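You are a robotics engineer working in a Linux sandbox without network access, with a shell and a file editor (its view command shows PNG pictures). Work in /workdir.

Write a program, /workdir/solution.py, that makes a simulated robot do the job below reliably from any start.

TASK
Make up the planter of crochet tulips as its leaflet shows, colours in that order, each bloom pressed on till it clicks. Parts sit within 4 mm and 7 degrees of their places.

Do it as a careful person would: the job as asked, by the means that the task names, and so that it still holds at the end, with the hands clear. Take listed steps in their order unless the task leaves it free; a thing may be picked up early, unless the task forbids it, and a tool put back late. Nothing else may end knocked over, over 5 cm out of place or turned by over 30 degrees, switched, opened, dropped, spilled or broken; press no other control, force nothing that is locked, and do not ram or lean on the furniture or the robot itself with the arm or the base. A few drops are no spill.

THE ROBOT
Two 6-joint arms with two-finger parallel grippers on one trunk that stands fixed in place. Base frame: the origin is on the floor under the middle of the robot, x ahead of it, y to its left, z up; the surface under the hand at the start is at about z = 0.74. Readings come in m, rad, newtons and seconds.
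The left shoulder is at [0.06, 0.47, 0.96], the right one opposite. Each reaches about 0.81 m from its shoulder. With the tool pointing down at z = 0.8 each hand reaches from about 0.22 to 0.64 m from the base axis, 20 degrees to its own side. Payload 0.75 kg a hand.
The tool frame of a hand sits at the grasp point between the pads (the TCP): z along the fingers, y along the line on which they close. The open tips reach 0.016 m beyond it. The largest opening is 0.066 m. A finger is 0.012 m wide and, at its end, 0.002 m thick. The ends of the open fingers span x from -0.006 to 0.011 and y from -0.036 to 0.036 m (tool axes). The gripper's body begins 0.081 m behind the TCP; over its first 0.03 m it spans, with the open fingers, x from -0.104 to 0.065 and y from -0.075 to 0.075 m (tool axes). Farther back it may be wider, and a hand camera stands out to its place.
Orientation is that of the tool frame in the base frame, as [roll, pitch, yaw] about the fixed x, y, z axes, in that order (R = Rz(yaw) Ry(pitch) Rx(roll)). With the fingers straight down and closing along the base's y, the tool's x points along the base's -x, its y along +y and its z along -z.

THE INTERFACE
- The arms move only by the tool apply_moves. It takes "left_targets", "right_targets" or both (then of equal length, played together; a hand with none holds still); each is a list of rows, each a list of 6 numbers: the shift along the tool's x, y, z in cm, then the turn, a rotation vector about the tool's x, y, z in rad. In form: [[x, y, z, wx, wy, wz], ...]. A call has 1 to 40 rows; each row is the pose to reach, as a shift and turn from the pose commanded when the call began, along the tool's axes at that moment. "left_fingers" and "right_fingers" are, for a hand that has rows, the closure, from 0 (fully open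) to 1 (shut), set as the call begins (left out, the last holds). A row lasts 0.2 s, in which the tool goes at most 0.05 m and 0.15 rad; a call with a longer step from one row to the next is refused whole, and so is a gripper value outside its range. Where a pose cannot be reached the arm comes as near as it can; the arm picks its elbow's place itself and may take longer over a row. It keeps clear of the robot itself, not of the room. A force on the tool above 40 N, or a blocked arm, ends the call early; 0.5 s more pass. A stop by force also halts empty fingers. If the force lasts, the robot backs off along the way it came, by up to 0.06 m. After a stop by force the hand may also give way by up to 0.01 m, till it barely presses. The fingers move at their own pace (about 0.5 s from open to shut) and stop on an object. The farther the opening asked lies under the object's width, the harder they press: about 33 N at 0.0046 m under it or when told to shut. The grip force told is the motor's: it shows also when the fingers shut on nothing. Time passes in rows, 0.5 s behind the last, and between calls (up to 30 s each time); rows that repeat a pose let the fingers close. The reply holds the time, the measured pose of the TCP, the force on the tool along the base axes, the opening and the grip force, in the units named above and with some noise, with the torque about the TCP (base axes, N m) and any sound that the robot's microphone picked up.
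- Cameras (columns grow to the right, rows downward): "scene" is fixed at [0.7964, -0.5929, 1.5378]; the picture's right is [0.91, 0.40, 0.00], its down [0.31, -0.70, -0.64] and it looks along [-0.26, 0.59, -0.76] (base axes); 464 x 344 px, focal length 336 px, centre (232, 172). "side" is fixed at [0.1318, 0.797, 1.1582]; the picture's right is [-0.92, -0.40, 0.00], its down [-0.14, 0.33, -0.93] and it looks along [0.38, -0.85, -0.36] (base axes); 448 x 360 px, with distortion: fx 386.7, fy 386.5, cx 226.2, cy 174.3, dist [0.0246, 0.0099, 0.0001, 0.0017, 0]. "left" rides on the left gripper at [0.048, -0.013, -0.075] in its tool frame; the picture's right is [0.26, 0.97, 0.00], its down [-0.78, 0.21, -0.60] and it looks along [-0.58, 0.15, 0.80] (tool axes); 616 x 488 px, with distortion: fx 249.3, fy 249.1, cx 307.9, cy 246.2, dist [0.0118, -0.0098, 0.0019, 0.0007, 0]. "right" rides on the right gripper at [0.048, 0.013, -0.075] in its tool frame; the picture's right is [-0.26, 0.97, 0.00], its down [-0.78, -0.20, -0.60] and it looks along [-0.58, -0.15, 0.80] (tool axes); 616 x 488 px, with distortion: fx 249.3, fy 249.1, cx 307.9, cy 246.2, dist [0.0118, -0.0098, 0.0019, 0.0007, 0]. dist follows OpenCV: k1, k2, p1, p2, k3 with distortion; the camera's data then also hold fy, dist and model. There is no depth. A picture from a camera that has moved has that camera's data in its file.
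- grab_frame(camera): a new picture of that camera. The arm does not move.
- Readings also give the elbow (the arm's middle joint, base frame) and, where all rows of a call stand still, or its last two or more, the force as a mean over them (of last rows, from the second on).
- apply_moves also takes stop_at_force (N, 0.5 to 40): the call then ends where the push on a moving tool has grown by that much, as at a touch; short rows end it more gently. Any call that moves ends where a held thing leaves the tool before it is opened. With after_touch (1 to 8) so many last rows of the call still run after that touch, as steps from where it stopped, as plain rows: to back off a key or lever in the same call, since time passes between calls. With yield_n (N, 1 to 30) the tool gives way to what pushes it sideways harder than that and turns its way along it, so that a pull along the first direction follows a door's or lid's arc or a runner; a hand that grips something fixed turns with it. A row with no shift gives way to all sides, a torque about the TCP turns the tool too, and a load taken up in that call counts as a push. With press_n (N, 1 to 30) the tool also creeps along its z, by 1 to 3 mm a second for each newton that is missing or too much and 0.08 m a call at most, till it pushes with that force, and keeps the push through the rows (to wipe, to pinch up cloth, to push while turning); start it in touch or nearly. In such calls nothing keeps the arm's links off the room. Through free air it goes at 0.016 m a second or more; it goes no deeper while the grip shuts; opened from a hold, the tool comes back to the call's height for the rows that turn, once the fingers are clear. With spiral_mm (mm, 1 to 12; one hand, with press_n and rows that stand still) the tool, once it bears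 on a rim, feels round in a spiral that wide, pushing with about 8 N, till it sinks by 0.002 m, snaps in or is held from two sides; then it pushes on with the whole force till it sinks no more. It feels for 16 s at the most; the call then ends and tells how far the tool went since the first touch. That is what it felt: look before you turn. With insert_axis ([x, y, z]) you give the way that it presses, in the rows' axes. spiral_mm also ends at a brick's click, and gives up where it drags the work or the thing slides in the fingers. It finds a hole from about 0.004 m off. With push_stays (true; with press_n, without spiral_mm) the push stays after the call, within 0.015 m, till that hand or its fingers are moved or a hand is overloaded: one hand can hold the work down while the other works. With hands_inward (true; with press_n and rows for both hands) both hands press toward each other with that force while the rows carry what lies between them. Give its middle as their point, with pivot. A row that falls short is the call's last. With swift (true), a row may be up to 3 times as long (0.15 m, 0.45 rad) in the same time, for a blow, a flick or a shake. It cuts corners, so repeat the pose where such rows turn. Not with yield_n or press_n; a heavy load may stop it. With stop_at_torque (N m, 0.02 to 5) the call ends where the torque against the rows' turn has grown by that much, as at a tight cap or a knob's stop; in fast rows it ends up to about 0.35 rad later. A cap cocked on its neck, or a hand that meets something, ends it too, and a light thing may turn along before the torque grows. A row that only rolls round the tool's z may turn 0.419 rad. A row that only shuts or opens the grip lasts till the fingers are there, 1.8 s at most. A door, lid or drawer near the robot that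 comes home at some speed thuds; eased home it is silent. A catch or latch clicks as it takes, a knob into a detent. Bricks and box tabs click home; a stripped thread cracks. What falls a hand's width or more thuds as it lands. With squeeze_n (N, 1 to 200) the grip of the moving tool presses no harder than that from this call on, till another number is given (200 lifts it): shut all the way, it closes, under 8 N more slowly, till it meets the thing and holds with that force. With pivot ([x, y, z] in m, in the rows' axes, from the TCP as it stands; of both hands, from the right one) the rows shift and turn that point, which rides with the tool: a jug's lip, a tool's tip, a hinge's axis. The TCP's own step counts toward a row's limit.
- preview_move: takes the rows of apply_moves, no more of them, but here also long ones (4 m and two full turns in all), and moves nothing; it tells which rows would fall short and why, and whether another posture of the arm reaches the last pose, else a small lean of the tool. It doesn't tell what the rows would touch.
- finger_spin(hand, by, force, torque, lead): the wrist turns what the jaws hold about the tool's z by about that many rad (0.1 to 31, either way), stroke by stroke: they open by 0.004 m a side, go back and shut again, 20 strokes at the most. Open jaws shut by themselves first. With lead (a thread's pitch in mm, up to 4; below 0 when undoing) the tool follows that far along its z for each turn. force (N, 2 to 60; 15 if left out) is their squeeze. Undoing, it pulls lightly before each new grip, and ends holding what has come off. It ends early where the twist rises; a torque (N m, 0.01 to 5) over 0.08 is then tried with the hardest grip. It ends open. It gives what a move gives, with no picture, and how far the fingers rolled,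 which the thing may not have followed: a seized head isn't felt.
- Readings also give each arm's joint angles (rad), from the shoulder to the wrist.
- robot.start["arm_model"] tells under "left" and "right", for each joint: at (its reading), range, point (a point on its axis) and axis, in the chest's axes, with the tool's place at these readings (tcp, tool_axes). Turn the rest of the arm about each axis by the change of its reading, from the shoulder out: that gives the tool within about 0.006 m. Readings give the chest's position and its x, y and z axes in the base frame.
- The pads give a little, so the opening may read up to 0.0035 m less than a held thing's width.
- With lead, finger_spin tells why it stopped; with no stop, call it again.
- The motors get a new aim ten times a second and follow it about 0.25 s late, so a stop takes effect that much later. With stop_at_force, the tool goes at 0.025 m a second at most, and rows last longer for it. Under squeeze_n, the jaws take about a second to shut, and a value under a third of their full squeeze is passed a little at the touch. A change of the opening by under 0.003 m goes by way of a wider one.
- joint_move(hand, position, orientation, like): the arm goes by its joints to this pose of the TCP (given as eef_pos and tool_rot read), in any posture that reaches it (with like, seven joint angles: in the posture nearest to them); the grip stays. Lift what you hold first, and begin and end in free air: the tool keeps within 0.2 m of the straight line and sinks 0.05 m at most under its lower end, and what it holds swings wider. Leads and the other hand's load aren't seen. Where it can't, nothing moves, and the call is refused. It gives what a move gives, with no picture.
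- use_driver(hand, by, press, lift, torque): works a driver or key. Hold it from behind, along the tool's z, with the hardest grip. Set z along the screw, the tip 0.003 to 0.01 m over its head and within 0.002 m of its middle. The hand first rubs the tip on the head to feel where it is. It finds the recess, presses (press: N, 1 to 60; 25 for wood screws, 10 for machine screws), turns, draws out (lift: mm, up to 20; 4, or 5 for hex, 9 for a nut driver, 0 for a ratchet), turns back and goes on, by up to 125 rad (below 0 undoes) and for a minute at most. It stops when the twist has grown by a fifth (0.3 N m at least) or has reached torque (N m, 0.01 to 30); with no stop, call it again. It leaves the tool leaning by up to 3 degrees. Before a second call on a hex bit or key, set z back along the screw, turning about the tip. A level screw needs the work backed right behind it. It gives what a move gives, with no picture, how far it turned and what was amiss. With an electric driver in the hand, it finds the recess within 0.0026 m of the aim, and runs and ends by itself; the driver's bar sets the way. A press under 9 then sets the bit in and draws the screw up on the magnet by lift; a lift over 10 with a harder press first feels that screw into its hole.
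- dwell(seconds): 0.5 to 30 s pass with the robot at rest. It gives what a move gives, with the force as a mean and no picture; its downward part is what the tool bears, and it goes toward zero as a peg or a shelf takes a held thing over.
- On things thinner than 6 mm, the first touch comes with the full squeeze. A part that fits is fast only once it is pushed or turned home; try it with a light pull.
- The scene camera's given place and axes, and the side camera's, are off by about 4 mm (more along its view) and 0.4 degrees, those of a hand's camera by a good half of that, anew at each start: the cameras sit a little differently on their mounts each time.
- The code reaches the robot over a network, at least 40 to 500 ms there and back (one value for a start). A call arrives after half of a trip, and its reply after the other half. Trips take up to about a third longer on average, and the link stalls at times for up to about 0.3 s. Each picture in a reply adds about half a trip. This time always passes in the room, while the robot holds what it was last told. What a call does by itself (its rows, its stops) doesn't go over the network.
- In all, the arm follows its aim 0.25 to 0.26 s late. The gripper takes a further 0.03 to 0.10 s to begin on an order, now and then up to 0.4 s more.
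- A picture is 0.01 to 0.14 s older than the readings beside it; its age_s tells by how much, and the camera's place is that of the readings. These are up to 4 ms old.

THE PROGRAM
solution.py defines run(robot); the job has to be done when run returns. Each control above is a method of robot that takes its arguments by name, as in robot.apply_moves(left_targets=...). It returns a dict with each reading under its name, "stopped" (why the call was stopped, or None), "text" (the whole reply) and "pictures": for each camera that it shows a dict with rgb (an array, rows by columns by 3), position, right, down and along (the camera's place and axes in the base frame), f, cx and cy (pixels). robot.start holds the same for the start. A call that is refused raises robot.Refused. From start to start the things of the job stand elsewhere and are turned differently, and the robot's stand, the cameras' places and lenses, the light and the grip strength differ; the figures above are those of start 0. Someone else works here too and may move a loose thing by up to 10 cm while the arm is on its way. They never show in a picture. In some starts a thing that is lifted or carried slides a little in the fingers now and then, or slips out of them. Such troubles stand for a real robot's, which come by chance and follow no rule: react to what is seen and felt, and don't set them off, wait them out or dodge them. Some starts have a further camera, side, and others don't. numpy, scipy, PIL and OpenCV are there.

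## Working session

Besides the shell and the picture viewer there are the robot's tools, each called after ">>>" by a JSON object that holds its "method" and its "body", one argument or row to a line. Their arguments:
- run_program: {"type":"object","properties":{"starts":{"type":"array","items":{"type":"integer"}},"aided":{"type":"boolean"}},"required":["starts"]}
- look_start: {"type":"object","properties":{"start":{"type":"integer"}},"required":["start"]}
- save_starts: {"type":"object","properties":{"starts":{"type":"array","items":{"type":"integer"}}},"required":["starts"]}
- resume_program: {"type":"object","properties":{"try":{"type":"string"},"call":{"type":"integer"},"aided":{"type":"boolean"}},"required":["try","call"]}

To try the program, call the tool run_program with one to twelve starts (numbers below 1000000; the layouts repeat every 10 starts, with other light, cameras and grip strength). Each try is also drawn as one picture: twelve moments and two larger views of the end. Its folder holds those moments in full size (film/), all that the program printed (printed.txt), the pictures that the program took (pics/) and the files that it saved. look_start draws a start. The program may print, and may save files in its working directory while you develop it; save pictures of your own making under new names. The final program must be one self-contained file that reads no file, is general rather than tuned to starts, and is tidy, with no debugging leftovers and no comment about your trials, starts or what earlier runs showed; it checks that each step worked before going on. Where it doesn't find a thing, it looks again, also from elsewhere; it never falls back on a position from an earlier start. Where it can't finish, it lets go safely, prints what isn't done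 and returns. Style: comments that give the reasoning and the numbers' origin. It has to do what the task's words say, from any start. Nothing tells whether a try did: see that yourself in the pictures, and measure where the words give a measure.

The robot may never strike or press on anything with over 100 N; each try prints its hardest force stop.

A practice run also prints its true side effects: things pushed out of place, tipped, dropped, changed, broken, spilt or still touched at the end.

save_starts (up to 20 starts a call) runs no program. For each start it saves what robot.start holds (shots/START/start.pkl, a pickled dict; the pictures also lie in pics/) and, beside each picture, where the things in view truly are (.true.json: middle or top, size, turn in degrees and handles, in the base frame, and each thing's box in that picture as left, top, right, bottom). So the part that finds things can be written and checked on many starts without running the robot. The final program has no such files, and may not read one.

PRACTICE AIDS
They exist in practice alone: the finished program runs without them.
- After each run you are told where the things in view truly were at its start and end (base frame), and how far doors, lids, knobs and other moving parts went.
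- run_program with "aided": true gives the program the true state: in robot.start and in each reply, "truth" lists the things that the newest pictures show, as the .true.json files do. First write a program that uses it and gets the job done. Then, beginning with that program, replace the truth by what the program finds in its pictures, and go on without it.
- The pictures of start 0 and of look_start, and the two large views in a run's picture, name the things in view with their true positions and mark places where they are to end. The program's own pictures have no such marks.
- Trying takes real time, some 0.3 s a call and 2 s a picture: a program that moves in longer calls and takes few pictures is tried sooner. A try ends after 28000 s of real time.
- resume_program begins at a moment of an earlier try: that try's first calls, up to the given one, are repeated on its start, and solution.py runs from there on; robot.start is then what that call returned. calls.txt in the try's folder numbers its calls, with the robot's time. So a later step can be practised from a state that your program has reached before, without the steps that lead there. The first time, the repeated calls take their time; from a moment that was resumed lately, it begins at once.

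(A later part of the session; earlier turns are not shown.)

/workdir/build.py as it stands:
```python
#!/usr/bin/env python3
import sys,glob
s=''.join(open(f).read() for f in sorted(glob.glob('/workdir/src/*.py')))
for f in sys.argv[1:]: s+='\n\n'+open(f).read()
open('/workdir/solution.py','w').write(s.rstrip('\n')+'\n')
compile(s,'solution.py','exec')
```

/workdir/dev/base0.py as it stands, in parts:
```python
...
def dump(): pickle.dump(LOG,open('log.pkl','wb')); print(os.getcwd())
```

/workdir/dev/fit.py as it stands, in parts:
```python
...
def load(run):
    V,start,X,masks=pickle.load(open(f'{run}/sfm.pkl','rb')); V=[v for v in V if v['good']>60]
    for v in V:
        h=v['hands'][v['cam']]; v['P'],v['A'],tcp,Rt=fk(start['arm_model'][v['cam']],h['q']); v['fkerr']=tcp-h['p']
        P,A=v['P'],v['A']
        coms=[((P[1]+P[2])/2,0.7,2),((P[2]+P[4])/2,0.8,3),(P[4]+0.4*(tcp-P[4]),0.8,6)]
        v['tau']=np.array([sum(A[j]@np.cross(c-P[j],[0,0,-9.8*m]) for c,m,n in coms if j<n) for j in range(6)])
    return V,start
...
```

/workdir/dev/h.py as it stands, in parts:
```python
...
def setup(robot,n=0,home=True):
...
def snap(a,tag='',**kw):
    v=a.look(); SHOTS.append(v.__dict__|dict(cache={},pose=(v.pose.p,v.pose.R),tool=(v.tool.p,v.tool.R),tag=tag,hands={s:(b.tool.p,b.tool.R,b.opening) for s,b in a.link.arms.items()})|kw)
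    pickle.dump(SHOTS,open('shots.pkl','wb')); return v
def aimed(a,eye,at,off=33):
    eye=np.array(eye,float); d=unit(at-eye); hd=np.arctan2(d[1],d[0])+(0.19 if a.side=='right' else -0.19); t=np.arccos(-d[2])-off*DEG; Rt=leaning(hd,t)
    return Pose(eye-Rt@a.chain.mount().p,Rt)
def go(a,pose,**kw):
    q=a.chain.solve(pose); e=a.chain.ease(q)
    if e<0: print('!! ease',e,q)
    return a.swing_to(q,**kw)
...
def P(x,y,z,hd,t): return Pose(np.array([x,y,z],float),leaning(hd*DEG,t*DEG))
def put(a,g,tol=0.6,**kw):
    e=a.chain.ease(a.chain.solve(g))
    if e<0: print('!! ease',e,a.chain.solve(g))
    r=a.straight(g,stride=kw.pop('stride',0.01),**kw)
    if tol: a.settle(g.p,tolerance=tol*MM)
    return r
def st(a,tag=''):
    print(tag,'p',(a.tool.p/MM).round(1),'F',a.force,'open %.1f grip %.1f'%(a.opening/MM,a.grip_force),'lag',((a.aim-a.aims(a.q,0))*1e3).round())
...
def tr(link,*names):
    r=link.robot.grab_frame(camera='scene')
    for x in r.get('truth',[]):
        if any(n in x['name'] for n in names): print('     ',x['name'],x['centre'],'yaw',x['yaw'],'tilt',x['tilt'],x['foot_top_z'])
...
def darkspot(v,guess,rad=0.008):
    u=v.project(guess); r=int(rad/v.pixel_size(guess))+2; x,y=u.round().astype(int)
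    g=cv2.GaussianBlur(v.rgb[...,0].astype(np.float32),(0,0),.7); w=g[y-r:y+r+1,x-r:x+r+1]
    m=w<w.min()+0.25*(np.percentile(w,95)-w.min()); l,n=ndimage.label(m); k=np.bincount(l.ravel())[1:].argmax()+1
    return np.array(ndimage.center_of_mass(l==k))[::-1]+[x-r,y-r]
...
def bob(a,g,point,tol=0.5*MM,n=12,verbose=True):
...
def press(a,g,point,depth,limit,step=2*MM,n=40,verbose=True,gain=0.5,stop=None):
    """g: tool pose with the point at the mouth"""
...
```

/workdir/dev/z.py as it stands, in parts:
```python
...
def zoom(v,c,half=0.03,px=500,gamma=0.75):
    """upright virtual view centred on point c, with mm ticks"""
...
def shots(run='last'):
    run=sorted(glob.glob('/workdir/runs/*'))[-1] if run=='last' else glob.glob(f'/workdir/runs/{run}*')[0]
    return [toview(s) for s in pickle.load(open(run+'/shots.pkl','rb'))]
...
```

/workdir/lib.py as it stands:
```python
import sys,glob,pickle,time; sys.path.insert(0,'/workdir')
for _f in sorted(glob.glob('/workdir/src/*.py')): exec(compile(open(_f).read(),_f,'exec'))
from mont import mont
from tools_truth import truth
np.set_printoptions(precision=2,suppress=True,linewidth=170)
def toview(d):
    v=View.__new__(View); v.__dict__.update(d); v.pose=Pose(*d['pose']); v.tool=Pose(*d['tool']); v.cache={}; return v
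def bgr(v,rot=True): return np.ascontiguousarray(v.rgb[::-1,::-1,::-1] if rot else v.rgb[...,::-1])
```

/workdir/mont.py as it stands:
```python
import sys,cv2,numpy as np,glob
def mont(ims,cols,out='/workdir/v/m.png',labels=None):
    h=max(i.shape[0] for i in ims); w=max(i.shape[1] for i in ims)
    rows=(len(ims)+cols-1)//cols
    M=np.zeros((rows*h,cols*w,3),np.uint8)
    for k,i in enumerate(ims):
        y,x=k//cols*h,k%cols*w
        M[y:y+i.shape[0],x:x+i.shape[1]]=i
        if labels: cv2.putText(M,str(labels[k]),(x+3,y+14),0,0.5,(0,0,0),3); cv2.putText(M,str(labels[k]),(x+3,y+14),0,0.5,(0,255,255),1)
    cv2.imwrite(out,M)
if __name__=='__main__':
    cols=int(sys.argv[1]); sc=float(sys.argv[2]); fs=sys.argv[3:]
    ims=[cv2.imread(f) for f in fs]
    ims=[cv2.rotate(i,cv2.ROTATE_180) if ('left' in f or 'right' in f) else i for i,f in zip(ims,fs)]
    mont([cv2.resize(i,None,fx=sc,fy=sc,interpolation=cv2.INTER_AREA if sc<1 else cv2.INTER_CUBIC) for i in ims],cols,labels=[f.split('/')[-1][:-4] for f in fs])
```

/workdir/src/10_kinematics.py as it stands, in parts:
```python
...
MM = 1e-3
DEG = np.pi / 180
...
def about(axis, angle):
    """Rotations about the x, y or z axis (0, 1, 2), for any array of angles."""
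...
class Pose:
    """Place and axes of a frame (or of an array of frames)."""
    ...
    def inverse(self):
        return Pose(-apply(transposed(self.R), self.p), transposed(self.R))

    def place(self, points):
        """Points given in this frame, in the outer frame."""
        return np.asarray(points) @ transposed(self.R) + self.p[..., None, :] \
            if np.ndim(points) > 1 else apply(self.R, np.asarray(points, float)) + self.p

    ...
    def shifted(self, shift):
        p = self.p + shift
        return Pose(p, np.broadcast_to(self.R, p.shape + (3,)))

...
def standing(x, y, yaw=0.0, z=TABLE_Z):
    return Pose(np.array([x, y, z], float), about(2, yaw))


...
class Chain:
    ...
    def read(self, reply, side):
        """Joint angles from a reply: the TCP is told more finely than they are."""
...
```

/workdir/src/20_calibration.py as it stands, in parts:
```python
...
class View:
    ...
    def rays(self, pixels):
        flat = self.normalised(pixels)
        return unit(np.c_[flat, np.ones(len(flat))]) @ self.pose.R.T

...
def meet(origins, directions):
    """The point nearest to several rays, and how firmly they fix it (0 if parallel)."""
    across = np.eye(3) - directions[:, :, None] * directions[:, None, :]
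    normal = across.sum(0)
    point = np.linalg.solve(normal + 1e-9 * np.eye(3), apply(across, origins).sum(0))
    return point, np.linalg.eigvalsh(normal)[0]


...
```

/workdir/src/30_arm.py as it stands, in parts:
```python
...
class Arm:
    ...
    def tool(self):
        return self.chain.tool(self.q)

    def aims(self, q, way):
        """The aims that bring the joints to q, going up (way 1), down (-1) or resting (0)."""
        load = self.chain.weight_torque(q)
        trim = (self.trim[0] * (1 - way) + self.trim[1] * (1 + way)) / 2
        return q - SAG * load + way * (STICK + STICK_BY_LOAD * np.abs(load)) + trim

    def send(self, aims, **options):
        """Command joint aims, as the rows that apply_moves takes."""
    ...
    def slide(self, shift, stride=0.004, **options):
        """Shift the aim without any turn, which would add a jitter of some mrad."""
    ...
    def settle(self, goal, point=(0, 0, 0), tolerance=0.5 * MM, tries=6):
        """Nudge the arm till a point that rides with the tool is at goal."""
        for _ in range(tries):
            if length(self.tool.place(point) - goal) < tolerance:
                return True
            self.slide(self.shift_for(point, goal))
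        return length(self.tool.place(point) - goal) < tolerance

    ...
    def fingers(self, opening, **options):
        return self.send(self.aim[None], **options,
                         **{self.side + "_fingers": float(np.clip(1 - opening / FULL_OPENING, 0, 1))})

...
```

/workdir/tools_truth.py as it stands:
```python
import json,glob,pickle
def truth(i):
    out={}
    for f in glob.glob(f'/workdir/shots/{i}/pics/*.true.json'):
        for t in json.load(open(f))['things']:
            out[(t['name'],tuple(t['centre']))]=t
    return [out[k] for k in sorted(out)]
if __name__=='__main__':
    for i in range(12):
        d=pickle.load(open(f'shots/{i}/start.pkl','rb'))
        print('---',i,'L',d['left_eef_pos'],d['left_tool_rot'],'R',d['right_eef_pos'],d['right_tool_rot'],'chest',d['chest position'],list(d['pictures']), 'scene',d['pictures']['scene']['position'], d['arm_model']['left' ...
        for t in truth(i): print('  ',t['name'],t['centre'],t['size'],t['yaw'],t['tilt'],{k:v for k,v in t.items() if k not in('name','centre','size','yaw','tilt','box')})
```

```bash
cd /workdir && tail -1 runs/029_start0/calls.txt; cat > dev/t.py <<'EOF'
exec(open('/workdir/dev/z.py').read())
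S=shots(); G=Pose(*pickle.load(open('/workdir/dev/state4.pkl','rb'))); print((Pose(*S[-1].hands['right'][:2])@G).p/MM)
mont([zoom(s,(Pose(*s.hands['right'][:2])@G).place([0,0,0.015 if i<3 else 0]),0.03,500,.6) for i,s in enumerate(S)],3)
EOF
python3 dev/t.py
```

```text
284 553.9 s grab_frame
[574.81   3.28 909.83]
```

View /workdir/v/m.png

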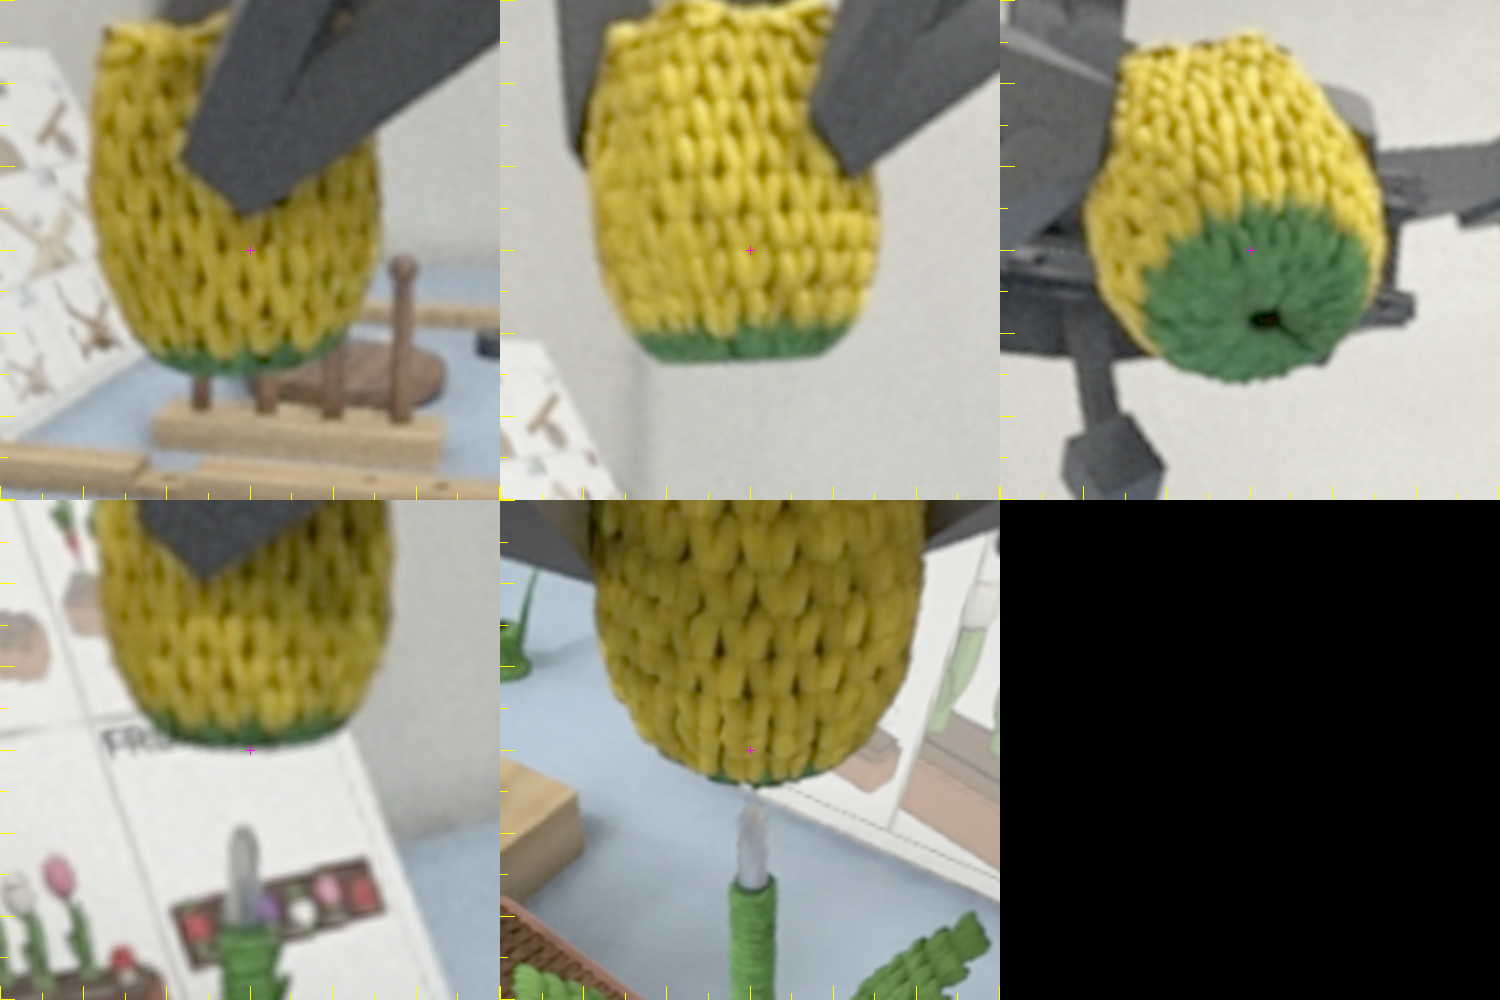

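```bash
cd /workdir && cat > dev/e10.py <<'EOF'
def run(robot):
    link,L,R=setup(robot,home=False)
    G=Pose(*pickle.load(open('/workdir/dev/state4.pkl','rb'))); h=np.array([.575+0.001,.003+0.001,.900])
    g=Pose(h,about(2,45*DEG))@G.inverse(); put(R,g.shifted([0,0,0.015]),tol=0)
    bob(R,g.shifted([0,0,3*MM]),G.p,tol=0.7*MM); snap(L)
    R.slide(np.array([0,0,-6*MM]),stride=0.002); print((R.tool.place(G.p)-h)/MM,R.force); snap(L)
    press(R,g,G.p,20*MM,22,step=4*MM); snap(L); snap(R); tr(link,'bloom')
    R.send(R.aims(R.q,0)[None]); R.fingers(0.05); put(R,R.tool.shifted(-0.04*R.tool.R[:,2]),tol=0); snap(L); snap(R); tr(link,'bloom')
    go(R,P(0.40,-0.15,1.0,40,30)); go(L,P(0.38,0.25,1.0,-40,20))
    g=P(0.364,0.159,0.74+0.045,-50,25); g=g.shifted(-g.R@np.array([2,0,7])*MM)
    go(L,g.shifted([0,0,0.12])); L.fingers(0.055); put(L,g.shifted([0,0,0.04]),tol=0); snap(L)
    c=np.array([0.364,0.159,0.77]); go(R,aimed(R,c+[-0.02,-0.17,0.08],c,30)); snap(R)
    put(L,g); snap(L,'at'); snap(R)
EOF
./build.py dev/h.py dev/e10.py
```

```text
(no output)
```

>>> {"method": "resume_program", "body": {
  "try": "runs/029_start0",
  "call": 284,
  "aided": true
}}

```text
start 0: the program ran to its end; ended at 640 s after 54 calls; force stops 0; side effects: none; picture: runs/030_start0/film.png
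truly, at the start (base frame, m): clay planter middle [0.561, -0.029, 0.763], turned -94.0 degrees; soil pad middle [0.449, -0.032, 0.766], turned -95.0 degrees; tulip stem middle [0.484, 0.173, 0.814], turned -87.0 degrees; leaf pair middle [0.385, 0.372, 0.776], turned 102.0 degrees; tulip stem middle [0.524, 0.174, 0.814], turned -87.0 degrees; leaf pair middle [0.629, 0.311, 0.776], turned 122.0 degrees; tulip stem middle [0.57, 0.175, 0.814], turned -87.0 degrees; leaf pair middle [0.752, 0.285, 0.776], turned -144.0 degrees; tulip stem middle [0.608, 0.178, 0.814], turned -87.0 degrees; leaf pair middle [0.435, 0.265, 0.776], turned -83.0 degrees; tulip stem middle [0.651, 0.177, 0.814], turned -87.0 degrees; leaf pair middle [0.543, 0.359, 0.776], turned -13.0 degrees; crochet toadstool middle [0.364, 0.159, 0.769], turned 75.0 degrees; tulip bloom middle [0.646, -0.225, 0.76], turned 17.0 degrees; tulip bloom middle [0.481, -0.249, 0.76], turned 111.0 degrees; tulip bloom middle [0.545, -0.308, 0.76], turned 111.0 degrees
truly, at the end (base frame, m): clay planter middle [0.566, -0.023, 0.763], turned -94.0 degrees; soil pad middle [0.565, -0.021, 0.774], turned -94.0 degrees; tulip stem middle [0.576, 0.004, 0.832], turned -79.0 degrees; leaf pair middle [0.385, 0.372, 0.776], turned 102.0 degrees; tulip stem middle [0.523, 0.176, 0.813], turned -87.0 degrees; leaf pair middle [0.629, 0.311, 0.776], turned 122.0 degrees; tulip stem middle [0.57, 0.173, 0.813], turned -87.0 degrees; leaf pair middle [0.752, 0.285, 0.776], turned -144.0 degrees; tulip stem middle [0.607, 0.178, 0.814], turned -87.0 degrees; leaf pair middle [0.575, 0.003, 0.836], turned -135.0 degrees; tulip stem middle [0.649, 0.177, 0.814], turned -87.0 degrees; leaf pair middle [0.543,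 0.359, 0.776], turned -13.0 degrees; crochet toadstool middle [0.364, 0.159, 0.769], turned 75.0 degrees; tulip bloom middle [0.646, -0.225, 0.76], turned 17.0 degrees; tulip bloom middle [0.577, 0.005, 0.907], turned 130.0 degrees; tulip bloom middle [0.545, -0.308, 0.76], turned 111.0 degrees
bob [[-1.1, 0.4, 1.5], [0.3, -0.7, 0.1], [-1.3, 1.1, 3.8], [0.6, 0.7, -2.8], [0.6, -0.2, 0.3]]
[ 0.27  0.44 -1.37] [2.1 1.  3.1]
  p 0 [-0.1 -0.3 -7.2] F 0.0 [-0.6 -0.8  2.1] [-3.  1.  0.]
  p 1 [ -0.1  -0.4 -10.1] F 0.0 [1.5 2.1 2.3] [-2. -0. -0.]
  p 2 [  1.    0.7 -11.3] F 0.0 [0.6 1.9 3.8] [ 3. -5. -0.]
   >> apply_moves None ['heard: snap']
  p 3 [  1.5   1.4 -12.7] F 0.7 [2.2 4.  6.2] [  8. -10.  -0.]
  p 4 [  2.    1.9 -12.8] F 1.6 [5.9 6.6 7.9] [ 15. -15.  -1.]
  p 5 [  1.3   1.6 -12.9] F 2.9 [7.8 6.9 9.7] [ 14. -18.  -0.]
  p 6 [  0.3   0.6 -12.7] F 4.3 [2.8 3.5 8.7] [ 15. -16.  -1.]
  p 7 [ -0.5  -0.4 -12.8] F 5.7 [-2.6 -2.   9.6] [ 14. -13.  -2.]
  p 8 [ -0.8  -0.5 -12.8] F 7.1 [ 0.2 -1.  11.2] [ 12. -14.  -1.]
  p 9 [ -0.9  -0.5 -12.8] F 8.5 [ 2.   1.4 13.5] [ 10. -14.  -0.]
  p 10 [ -0.9  -0.4 -12.8] F 9.9 [-3.5 -3.6 12.9] [ 10. -11.  -1.]
  p 11 [ -0.5  -0.3 -12.8] F 11.3 [-4.5 -4.7 14.5] [  9. -10.  -1.]
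  p 12 [ -0.4  -0.4 -12.9] F 12.6 [-3.5 -3.4 17.1] [  9. -10.  -1.]
  p 13 [ -0.1   0.1 -12.9] F 14.0 [-6.6 -6.1 15.9] [  9. -10.  -1.]
  p 14 [  0.1   0.  -12.9] F 15.4 [-2.9 -1.8 19.6] [ 9. -9. -1.]
  p 15 [  0.1  -0.2 -13. ] F 16.7 [-7.3 -6.6 17.7] [ 9. -8. -1.]
  p 16 [  0.3  -0.1 -13. ] F 18.1 [ 1.9  2.1 21.9] [10. -9. -1.]
  p 17 [  0.6   0.3 -13.1] F 19.4 [-4.2 -4.  20.6] [ 11. -12.  -0.]
  p 18 [  0.6   0.4 -13.2] F 20.8 [ 1.9  1.6 24.7] [ 10. -13.   0.]
      tulip bloom [0.646, -0.225, 0.76] yaw 17.0 tilt 0 [0.74, 0.78]
      tulip bloom [0.576, 0.004, 0.907] yaw 130.0 tilt 1 [0.886, 0.927]
      tulip bloom [0.545, -0.308, 0.76] yaw 111.0 tilt 0 [0.74, 0.78]
      tulip bloom [0.646, -0.225, 0.76] yaw 17.0 tilt 0 [0.74, 0.78]
      tulip bloom [0.577, 0.005, 0.907] yaw 130.0 tilt 1 [0.887, 0.928]
      tulip bloom [0.545, -0.308, 0.76] yaw 111.0 tilt 0 [0.74, 0.78]
```

```bash
cd /workdir && tail -1 runs/030_start0/calls.txt; cat > dev/t.py <<'EOF'
exec(open('/workdir/dev/z.py').read())
S=shots()
mont([zoom(s,np.array([.575,.003,.90]) if i<6 else np.array([.364,.159,.77]),0.035,380,.6) for i,s in enumerate(S)],5)
EOF
python3 dev/t.py
```

```text
338 639.7 s grab_frame
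```

View /workdir/v/m.png

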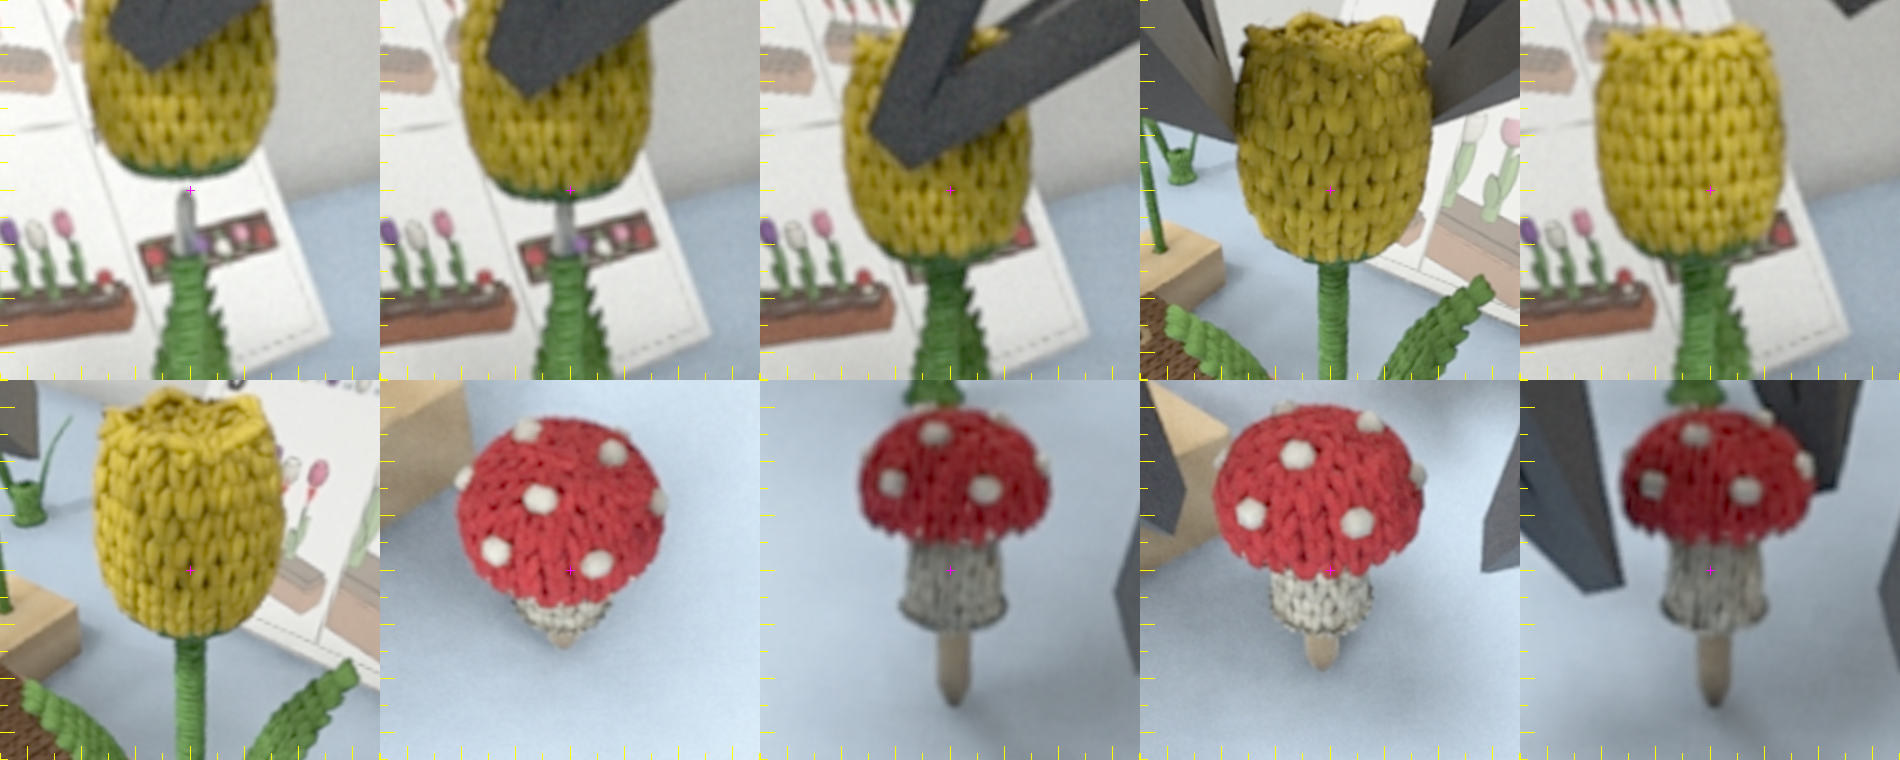

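```bash
cd /workdir
cat > dev/e10.py <<'EOF'
def run(robot):
    link,L,R=setup(robot,home=False)
    L.settle(L.tool.p+[0,0,-0.002]); L.fingers(0,squeeze_n=20); st(L); snap(R); snap(L); tr(link,'toad')
    G=L.tool.inverse()@standing(.364,.159,0,0.74); pickle.dump((G.p,G.R),open('/workdir/dev/state5.pkl','wb'))
    put(L,L.tool.shifted([0,0,0.12]),tol=0); snap(R); h=np.array([.562,.0545,.8004])
    g=Pose(h,about(2,20*DEG))@G.inverse(); go(R,aimed(R,h+[-0.16,-0.10,0.08],h,30))
    go(L,g.shifted([0,0,0.06])); put(L,g.shifted([0,0,0.012]),tol=0); a,b=snap(L),snap(R); tr(link,'toad')
EOF
./build.py dev/h.py dev/e10.py
```

```text
(no output)
```

>>> {"method": "resume_program", "body": {
  "try": "runs/030_start0",
  "call": 338,
  "aided": true
}}

```text
start 0: the program ran to its end; ended at 667 s after 16 calls; force stops 0; side effects: tulip toadstool is still touched; picture: runs/031_start0/film.png
truly, at the start (base frame, m): clay planter middle [0.561, -0.029, 0.763], turned -94.0 degrees; soil pad middle [0.449, -0.032, 0.766], turned -95.0 degrees; tulip stem middle [0.484, 0.173, 0.814], turned -87.0 degrees; leaf pair middle [0.385, 0.372, 0.776], turned 102.0 degrees; tulip stem middle [0.524, 0.174, 0.814], turned -87.0 degrees; leaf pair middle [0.629, 0.311, 0.776], turned 122.0 degrees; tulip stem middle [0.57, 0.175, 0.814], turned -87.0 degrees; leaf pair middle [0.752, 0.285, 0.776], turned -144.0 degrees; tulip stem middle [0.608, 0.178, 0.814], turned -87.0 degrees; leaf pair middle [0.435, 0.265, 0.776], turned -83.0 degrees; tulip stem middle [0.651, 0.177, 0.814], turned -87.0 degrees; leaf pair middle [0.543, 0.359, 0.776], turned -13.0 degrees; crochet toadstool middle [0.364, 0.159, 0.769], turned 75.0 degrees; tulip bloom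 middle [0.646, -0.225, 0.76], turned 17.0 degrees; tulip bloom middle [0.481, -0.249, 0.76], turned 111.0 degrees; tulip bloom middle [0.545, -0.308, 0.76], turned 111.0 degrees
truly, at the end (base frame, m): clay planter middle [0.566, -0.023, 0.763], turned -94.0 degrees; soil pad middle [0.565, -0.021, 0.774], turned -94.0 degrees; tulip stem middle [0.576, 0.004, 0.832], turned -79.0 degrees; leaf pair middle [0.385, 0.372, 0.776], turned 102.0 degrees; tulip stem middle [0.523, 0.176, 0.813], turned -87.0 degrees; leaf pair middle [0.629, 0.311, 0.776], turned 122.0 degrees; tulip stem middle [0.57, 0.173, 0.813], turned -87.0 degrees; leaf pair middle [0.752, 0.285, 0.776], turned -144.0 degrees; tulip stem middle [0.607, 0.178, 0.814], turned -87.0 degrees; leaf pair middle [0.575, 0.003, 0.836], turned -135.0 degrees; tulip stem middle [0.649, 0.177, 0.814], turned -87.0 degrees; leaf pair middle [0.543, 0.359, 0.776], turned -13.0 degrees; crochet toadstool middle [0.564, 0.057, 0.836], turned 95.0 degrees; tulip bloom middle [0.646, -0.225, 0.76], turned 17.0 degrees; tulip bloom middle [0.577, 0.005, 0.907], turned 130.0 degrees; tulip bloom middle [0.545, -0.308, 0.76], turned 111.0 degrees
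 p [363.8 159.8 790.8] F [-1.73  0.48 -1.27] open 32.5 grip 18.7 lag [  4. -14.  -3.  37.  -4. -38.]
      crochet toadstool [0.364, 0.159, 0.77] yaw 75.0 tilt 0 [0.74, 0.8]
      crochet toadstool [0.564, 0.057, 0.836] yaw 95.0 tilt 1 [0.806, 0.865]
```

```bash
cd /workdir && tail -1 runs/031_start0/calls.txt; cat > dev/t.py <<'EOF'
exec(open('/workdir/dev/z.py').read())
S=shots(); G=Pose(*pickle.load(open('/workdir/dev/state5.pkl','rb'))); print((Pose(*S[-1].hands['left'][:2])@G).p/MM)
mont([zoom(s,(Pose(*s.hands['left'][:2])@G).place([0,0,0.03 if i<3 else 0]),0.035,380,.6) for i,s in enumerate(S)],5)
EOF
python3 dev/t.py
```

```text
354 666.5 s grab_frame
[563.68  57.54 805.84]
```

View /workdir/v/m.png

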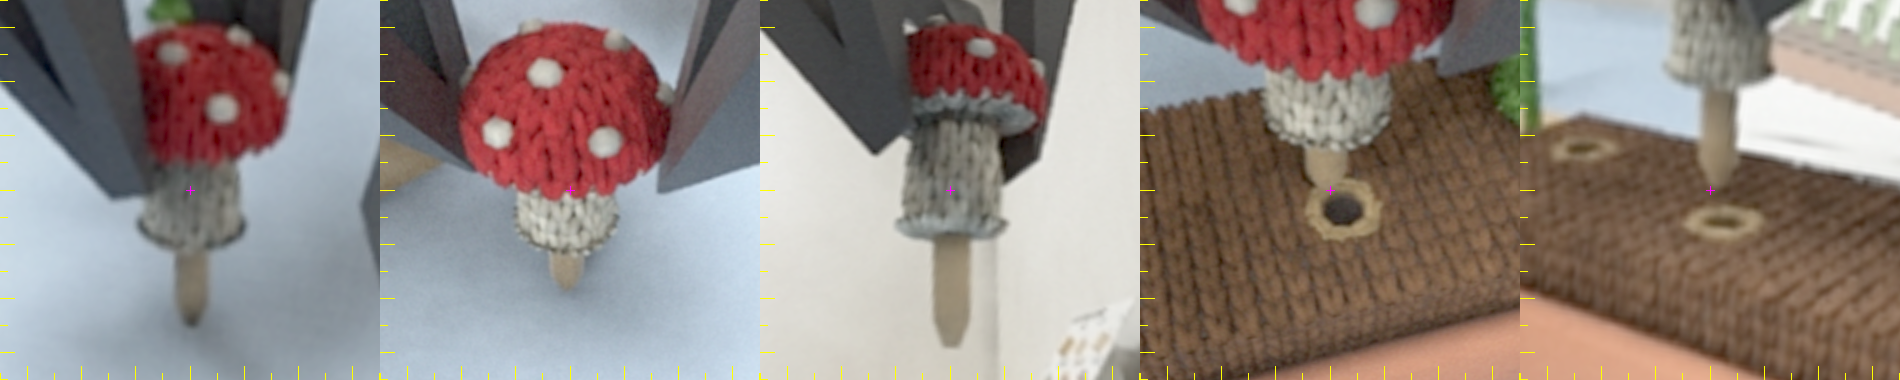

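```bash
cd /workdir && cat > dev/e10.py <<'EOF'
def run(robot):
    link,L,R=setup(robot,home=False)
    G=Pose(*pickle.load(open('/workdir/dev/state5.pkl','rb'))); h=np.array([.562,.0545,.8004]); a,b=snap(L),snap(R)
    h=meet(np.array([a.pose.p,b.pose.p]),np.array([v.rays([darkspot(v,h,0.005)])[0] for v in (a,b)]))[0]; print(h/MM)
    G=Pose(G.p+L.tool.R.T@np.array([0.9,-0.3,0])*MM,G.R)
    g=Pose(h,about(2,20*DEG))@G.inverse(); put(L,g.shifted([0,0,0.015]),tol=0)
    for off in (3.5,2.7,2.0,1.4,0):
        o=np.array([0.7,0.7,0])*off*MM
        bob(L,g.shifted(o+[0,0,2.5*MM]),G.p,tol=0.5*MM,verbose=False); print(off,(L.tool.place(G.p)-h)/MM); snap(R)
        L.slide(np.array([0,0,-5*MM]),stride=0.002); print((L.tool.place(G.p)-h)/MM,L.force)
        L.slide(np.array([0,0,-4*MM]),stride=0.002); print((L.tool.place(G.p)-h)/MM,L.force); snap(R)
        if L.tool.place(G.p)[2]<h[2]-4*MM: break
        put(L,g.shifted([0,0,0.012]),tol=0)
    press(L,g,G.p,30*MM,8,step=4*MM); snap(L); snap(R)
    L.send(L.aims(L.q,0)[None]); L.fingers(0.05); put(L,L.tool.shifted(-0.04*L.tool.R[:,2]),tol=0); snap(R); tr(link,'toad')
EOF
./build.py dev/h.py dev/e10.py
```

```text
(no output)
```

>>> {"method": "resume_program", "body": {
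  "try": "runs/031_start0",
  "call": 354,
  "aided": true
}}

```text
start 0: the program ran to its end; ended at 709 s after 27 calls; force stops 0; side effects: none; picture: runs/032_start0/film.png
truly, at the start (base frame, m): clay planter middle [0.561, -0.029, 0.763], turned -94.0 degrees; soil pad middle [0.449, -0.032, 0.766], turned -95.0 degrees; tulip stem middle [0.484, 0.173, 0.814], turned -87.0 degrees; leaf pair middle [0.385, 0.372, 0.776], turned 102.0 degrees; tulip stem middle [0.524, 0.174, 0.814], turned -87.0 degrees; leaf pair middle [0.629, 0.311, 0.776], turned 122.0 degrees; tulip stem middle [0.57, 0.175, 0.814], turned -87.0 degrees; leaf pair middle [0.752, 0.285, 0.776], turned -144.0 degrees; tulip stem middle [0.608, 0.178, 0.814], turned -87.0 degrees; leaf pair middle [0.435, 0.265, 0.776], turned -83.0 degrees; tulip stem middle [0.651, 0.177, 0.814], turned -87.0 degrees; leaf pair middle [0.543, 0.359, 0.776], turned -13.0 degrees; crochet toadstool middle [0.364, 0.159, 0.769], turned 75.0 degrees; tulip bloom middle [0.646, -0.225, 0.76], turned 17.0 degrees; tulip bloom middle [0.481, -0.249, 0.76], turned 111.0 degrees; tulip bloom middle [0.545, -0.308, 0.76], turned 111.0 degrees
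truly, at the end (base frame, m): clay planter middle [0.566, -0.023, 0.763], turned -94.0 degrees; soil pad middle [0.565, -0.021, 0.774], turned -94.0 degrees; tulip stem middle [0.576, 0.003, 0.832], turned -79.0 degrees; leaf pair middle [0.385, 0.372, 0.776], turned 102.0 degrees; tulip stem middle [0.523, 0.176, 0.813], turned -87.0 degrees; leaf pair middle [0.629, 0.311, 0.776], turned 122.0 degrees; tulip stem middle [0.57, 0.173, 0.813], turned -87.0 degrees; leaf pair middle [0.752, 0.285, 0.776], turned -144.0 degrees; tulip stem middle [0.607, 0.178, 0.814], turned -87.0 degrees; leaf pair middle [0.575, 0.003, 0.836], turned -134.0 degrees; tulip stem middle [0.649, 0.177, 0.814], turned -87.0 degrees; leaf pair middle [0.543, 0.359, 0.776], turned -13.0 degrees; crochet toadstool middle [0.49, 0.065, 0.769], turned 91.0 degrees; tulip bloom middle [0.646, -0.225, 0.76], turned 17.0 degrees; tulip bloom middle [0.577, 0.003, 0.907], turned 130.0 degrees; tulip bloom middle [0.545, -0.308, 0.76], turned 111.0 degrees
[560.9   55.07 805.27]
3.5 [2.47 2.59 3.15]
[ 2.03  2.9  -2.96] [-1.3  0.6  3.3]
[ 2.17  2.63 -5.19] [-2.5  3.3  4.7]
  p 0 [ 3.7  1.8 -5.3] F 0.0 [-3.6  4.1  6.2] [-1. -5. -2.]
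  p 1 [ 5.5  0.4 -5.6] F 1.7 [ 3.9 -3.8  8.7] [ -9. -17.  -3.]
  p 2 [ 5.4  0.4 -5.5] F 3.2 [ 8.4 -7.3  8.9] [-13. -23.  -4.]
  p 3 [ 4.3  1.1 -5.6] F 5.0 [ 7.5 -5.8 10.7] [-10. -19.  -2.]
  p 4 [ 2.1  2.  -5.6] F 6.7 [ 9.  -5.7 12.1] [-11. -20.   3.]
      crochet toadstool [0.49, 0.065, 0.769] yaw 91.0 tilt 180 [0.74, 0.799]
```

```bash
cd /workdir && cat > dev/t.py <<'EOF'
exec(open('/workdir/dev/z.py').read())
S=shots()
mont([zoom(s,np.array([.562,.0545,.805]),0.02,270,.6) for i,s in enumerate(S[2:])],7)
EOF
python3 dev/t.py
```

```text
(no output)
```

View /workdir/v/m.png

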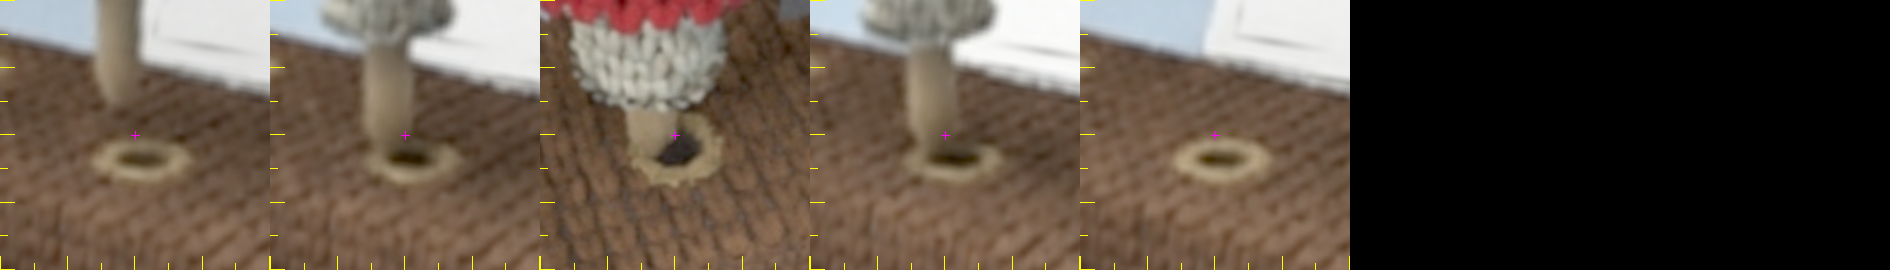

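```bash
cd /workdir
cat > dev/t.py <<'EOF'
exec(open('/workdir/lib.py').read())
ims=[];lab=[]
for n in range(20):
    s=pickle.load(open(f'shots/{n}/start.pkl','rb'))
    for side in ('left','right'):
        ims.append(cv2.resize(np.ascontiguousarray(s['pictures'][side]['rgb'][::-1,::-1,::-1]),None,fx=.39,fy=.39,interpolation=cv2.INTER_AREA)); lab.append(f'{n}{side[0]}')
mont(ims,8,labels=lab)
EOF
python3 dev/t.py
```

```text
(no output)
```

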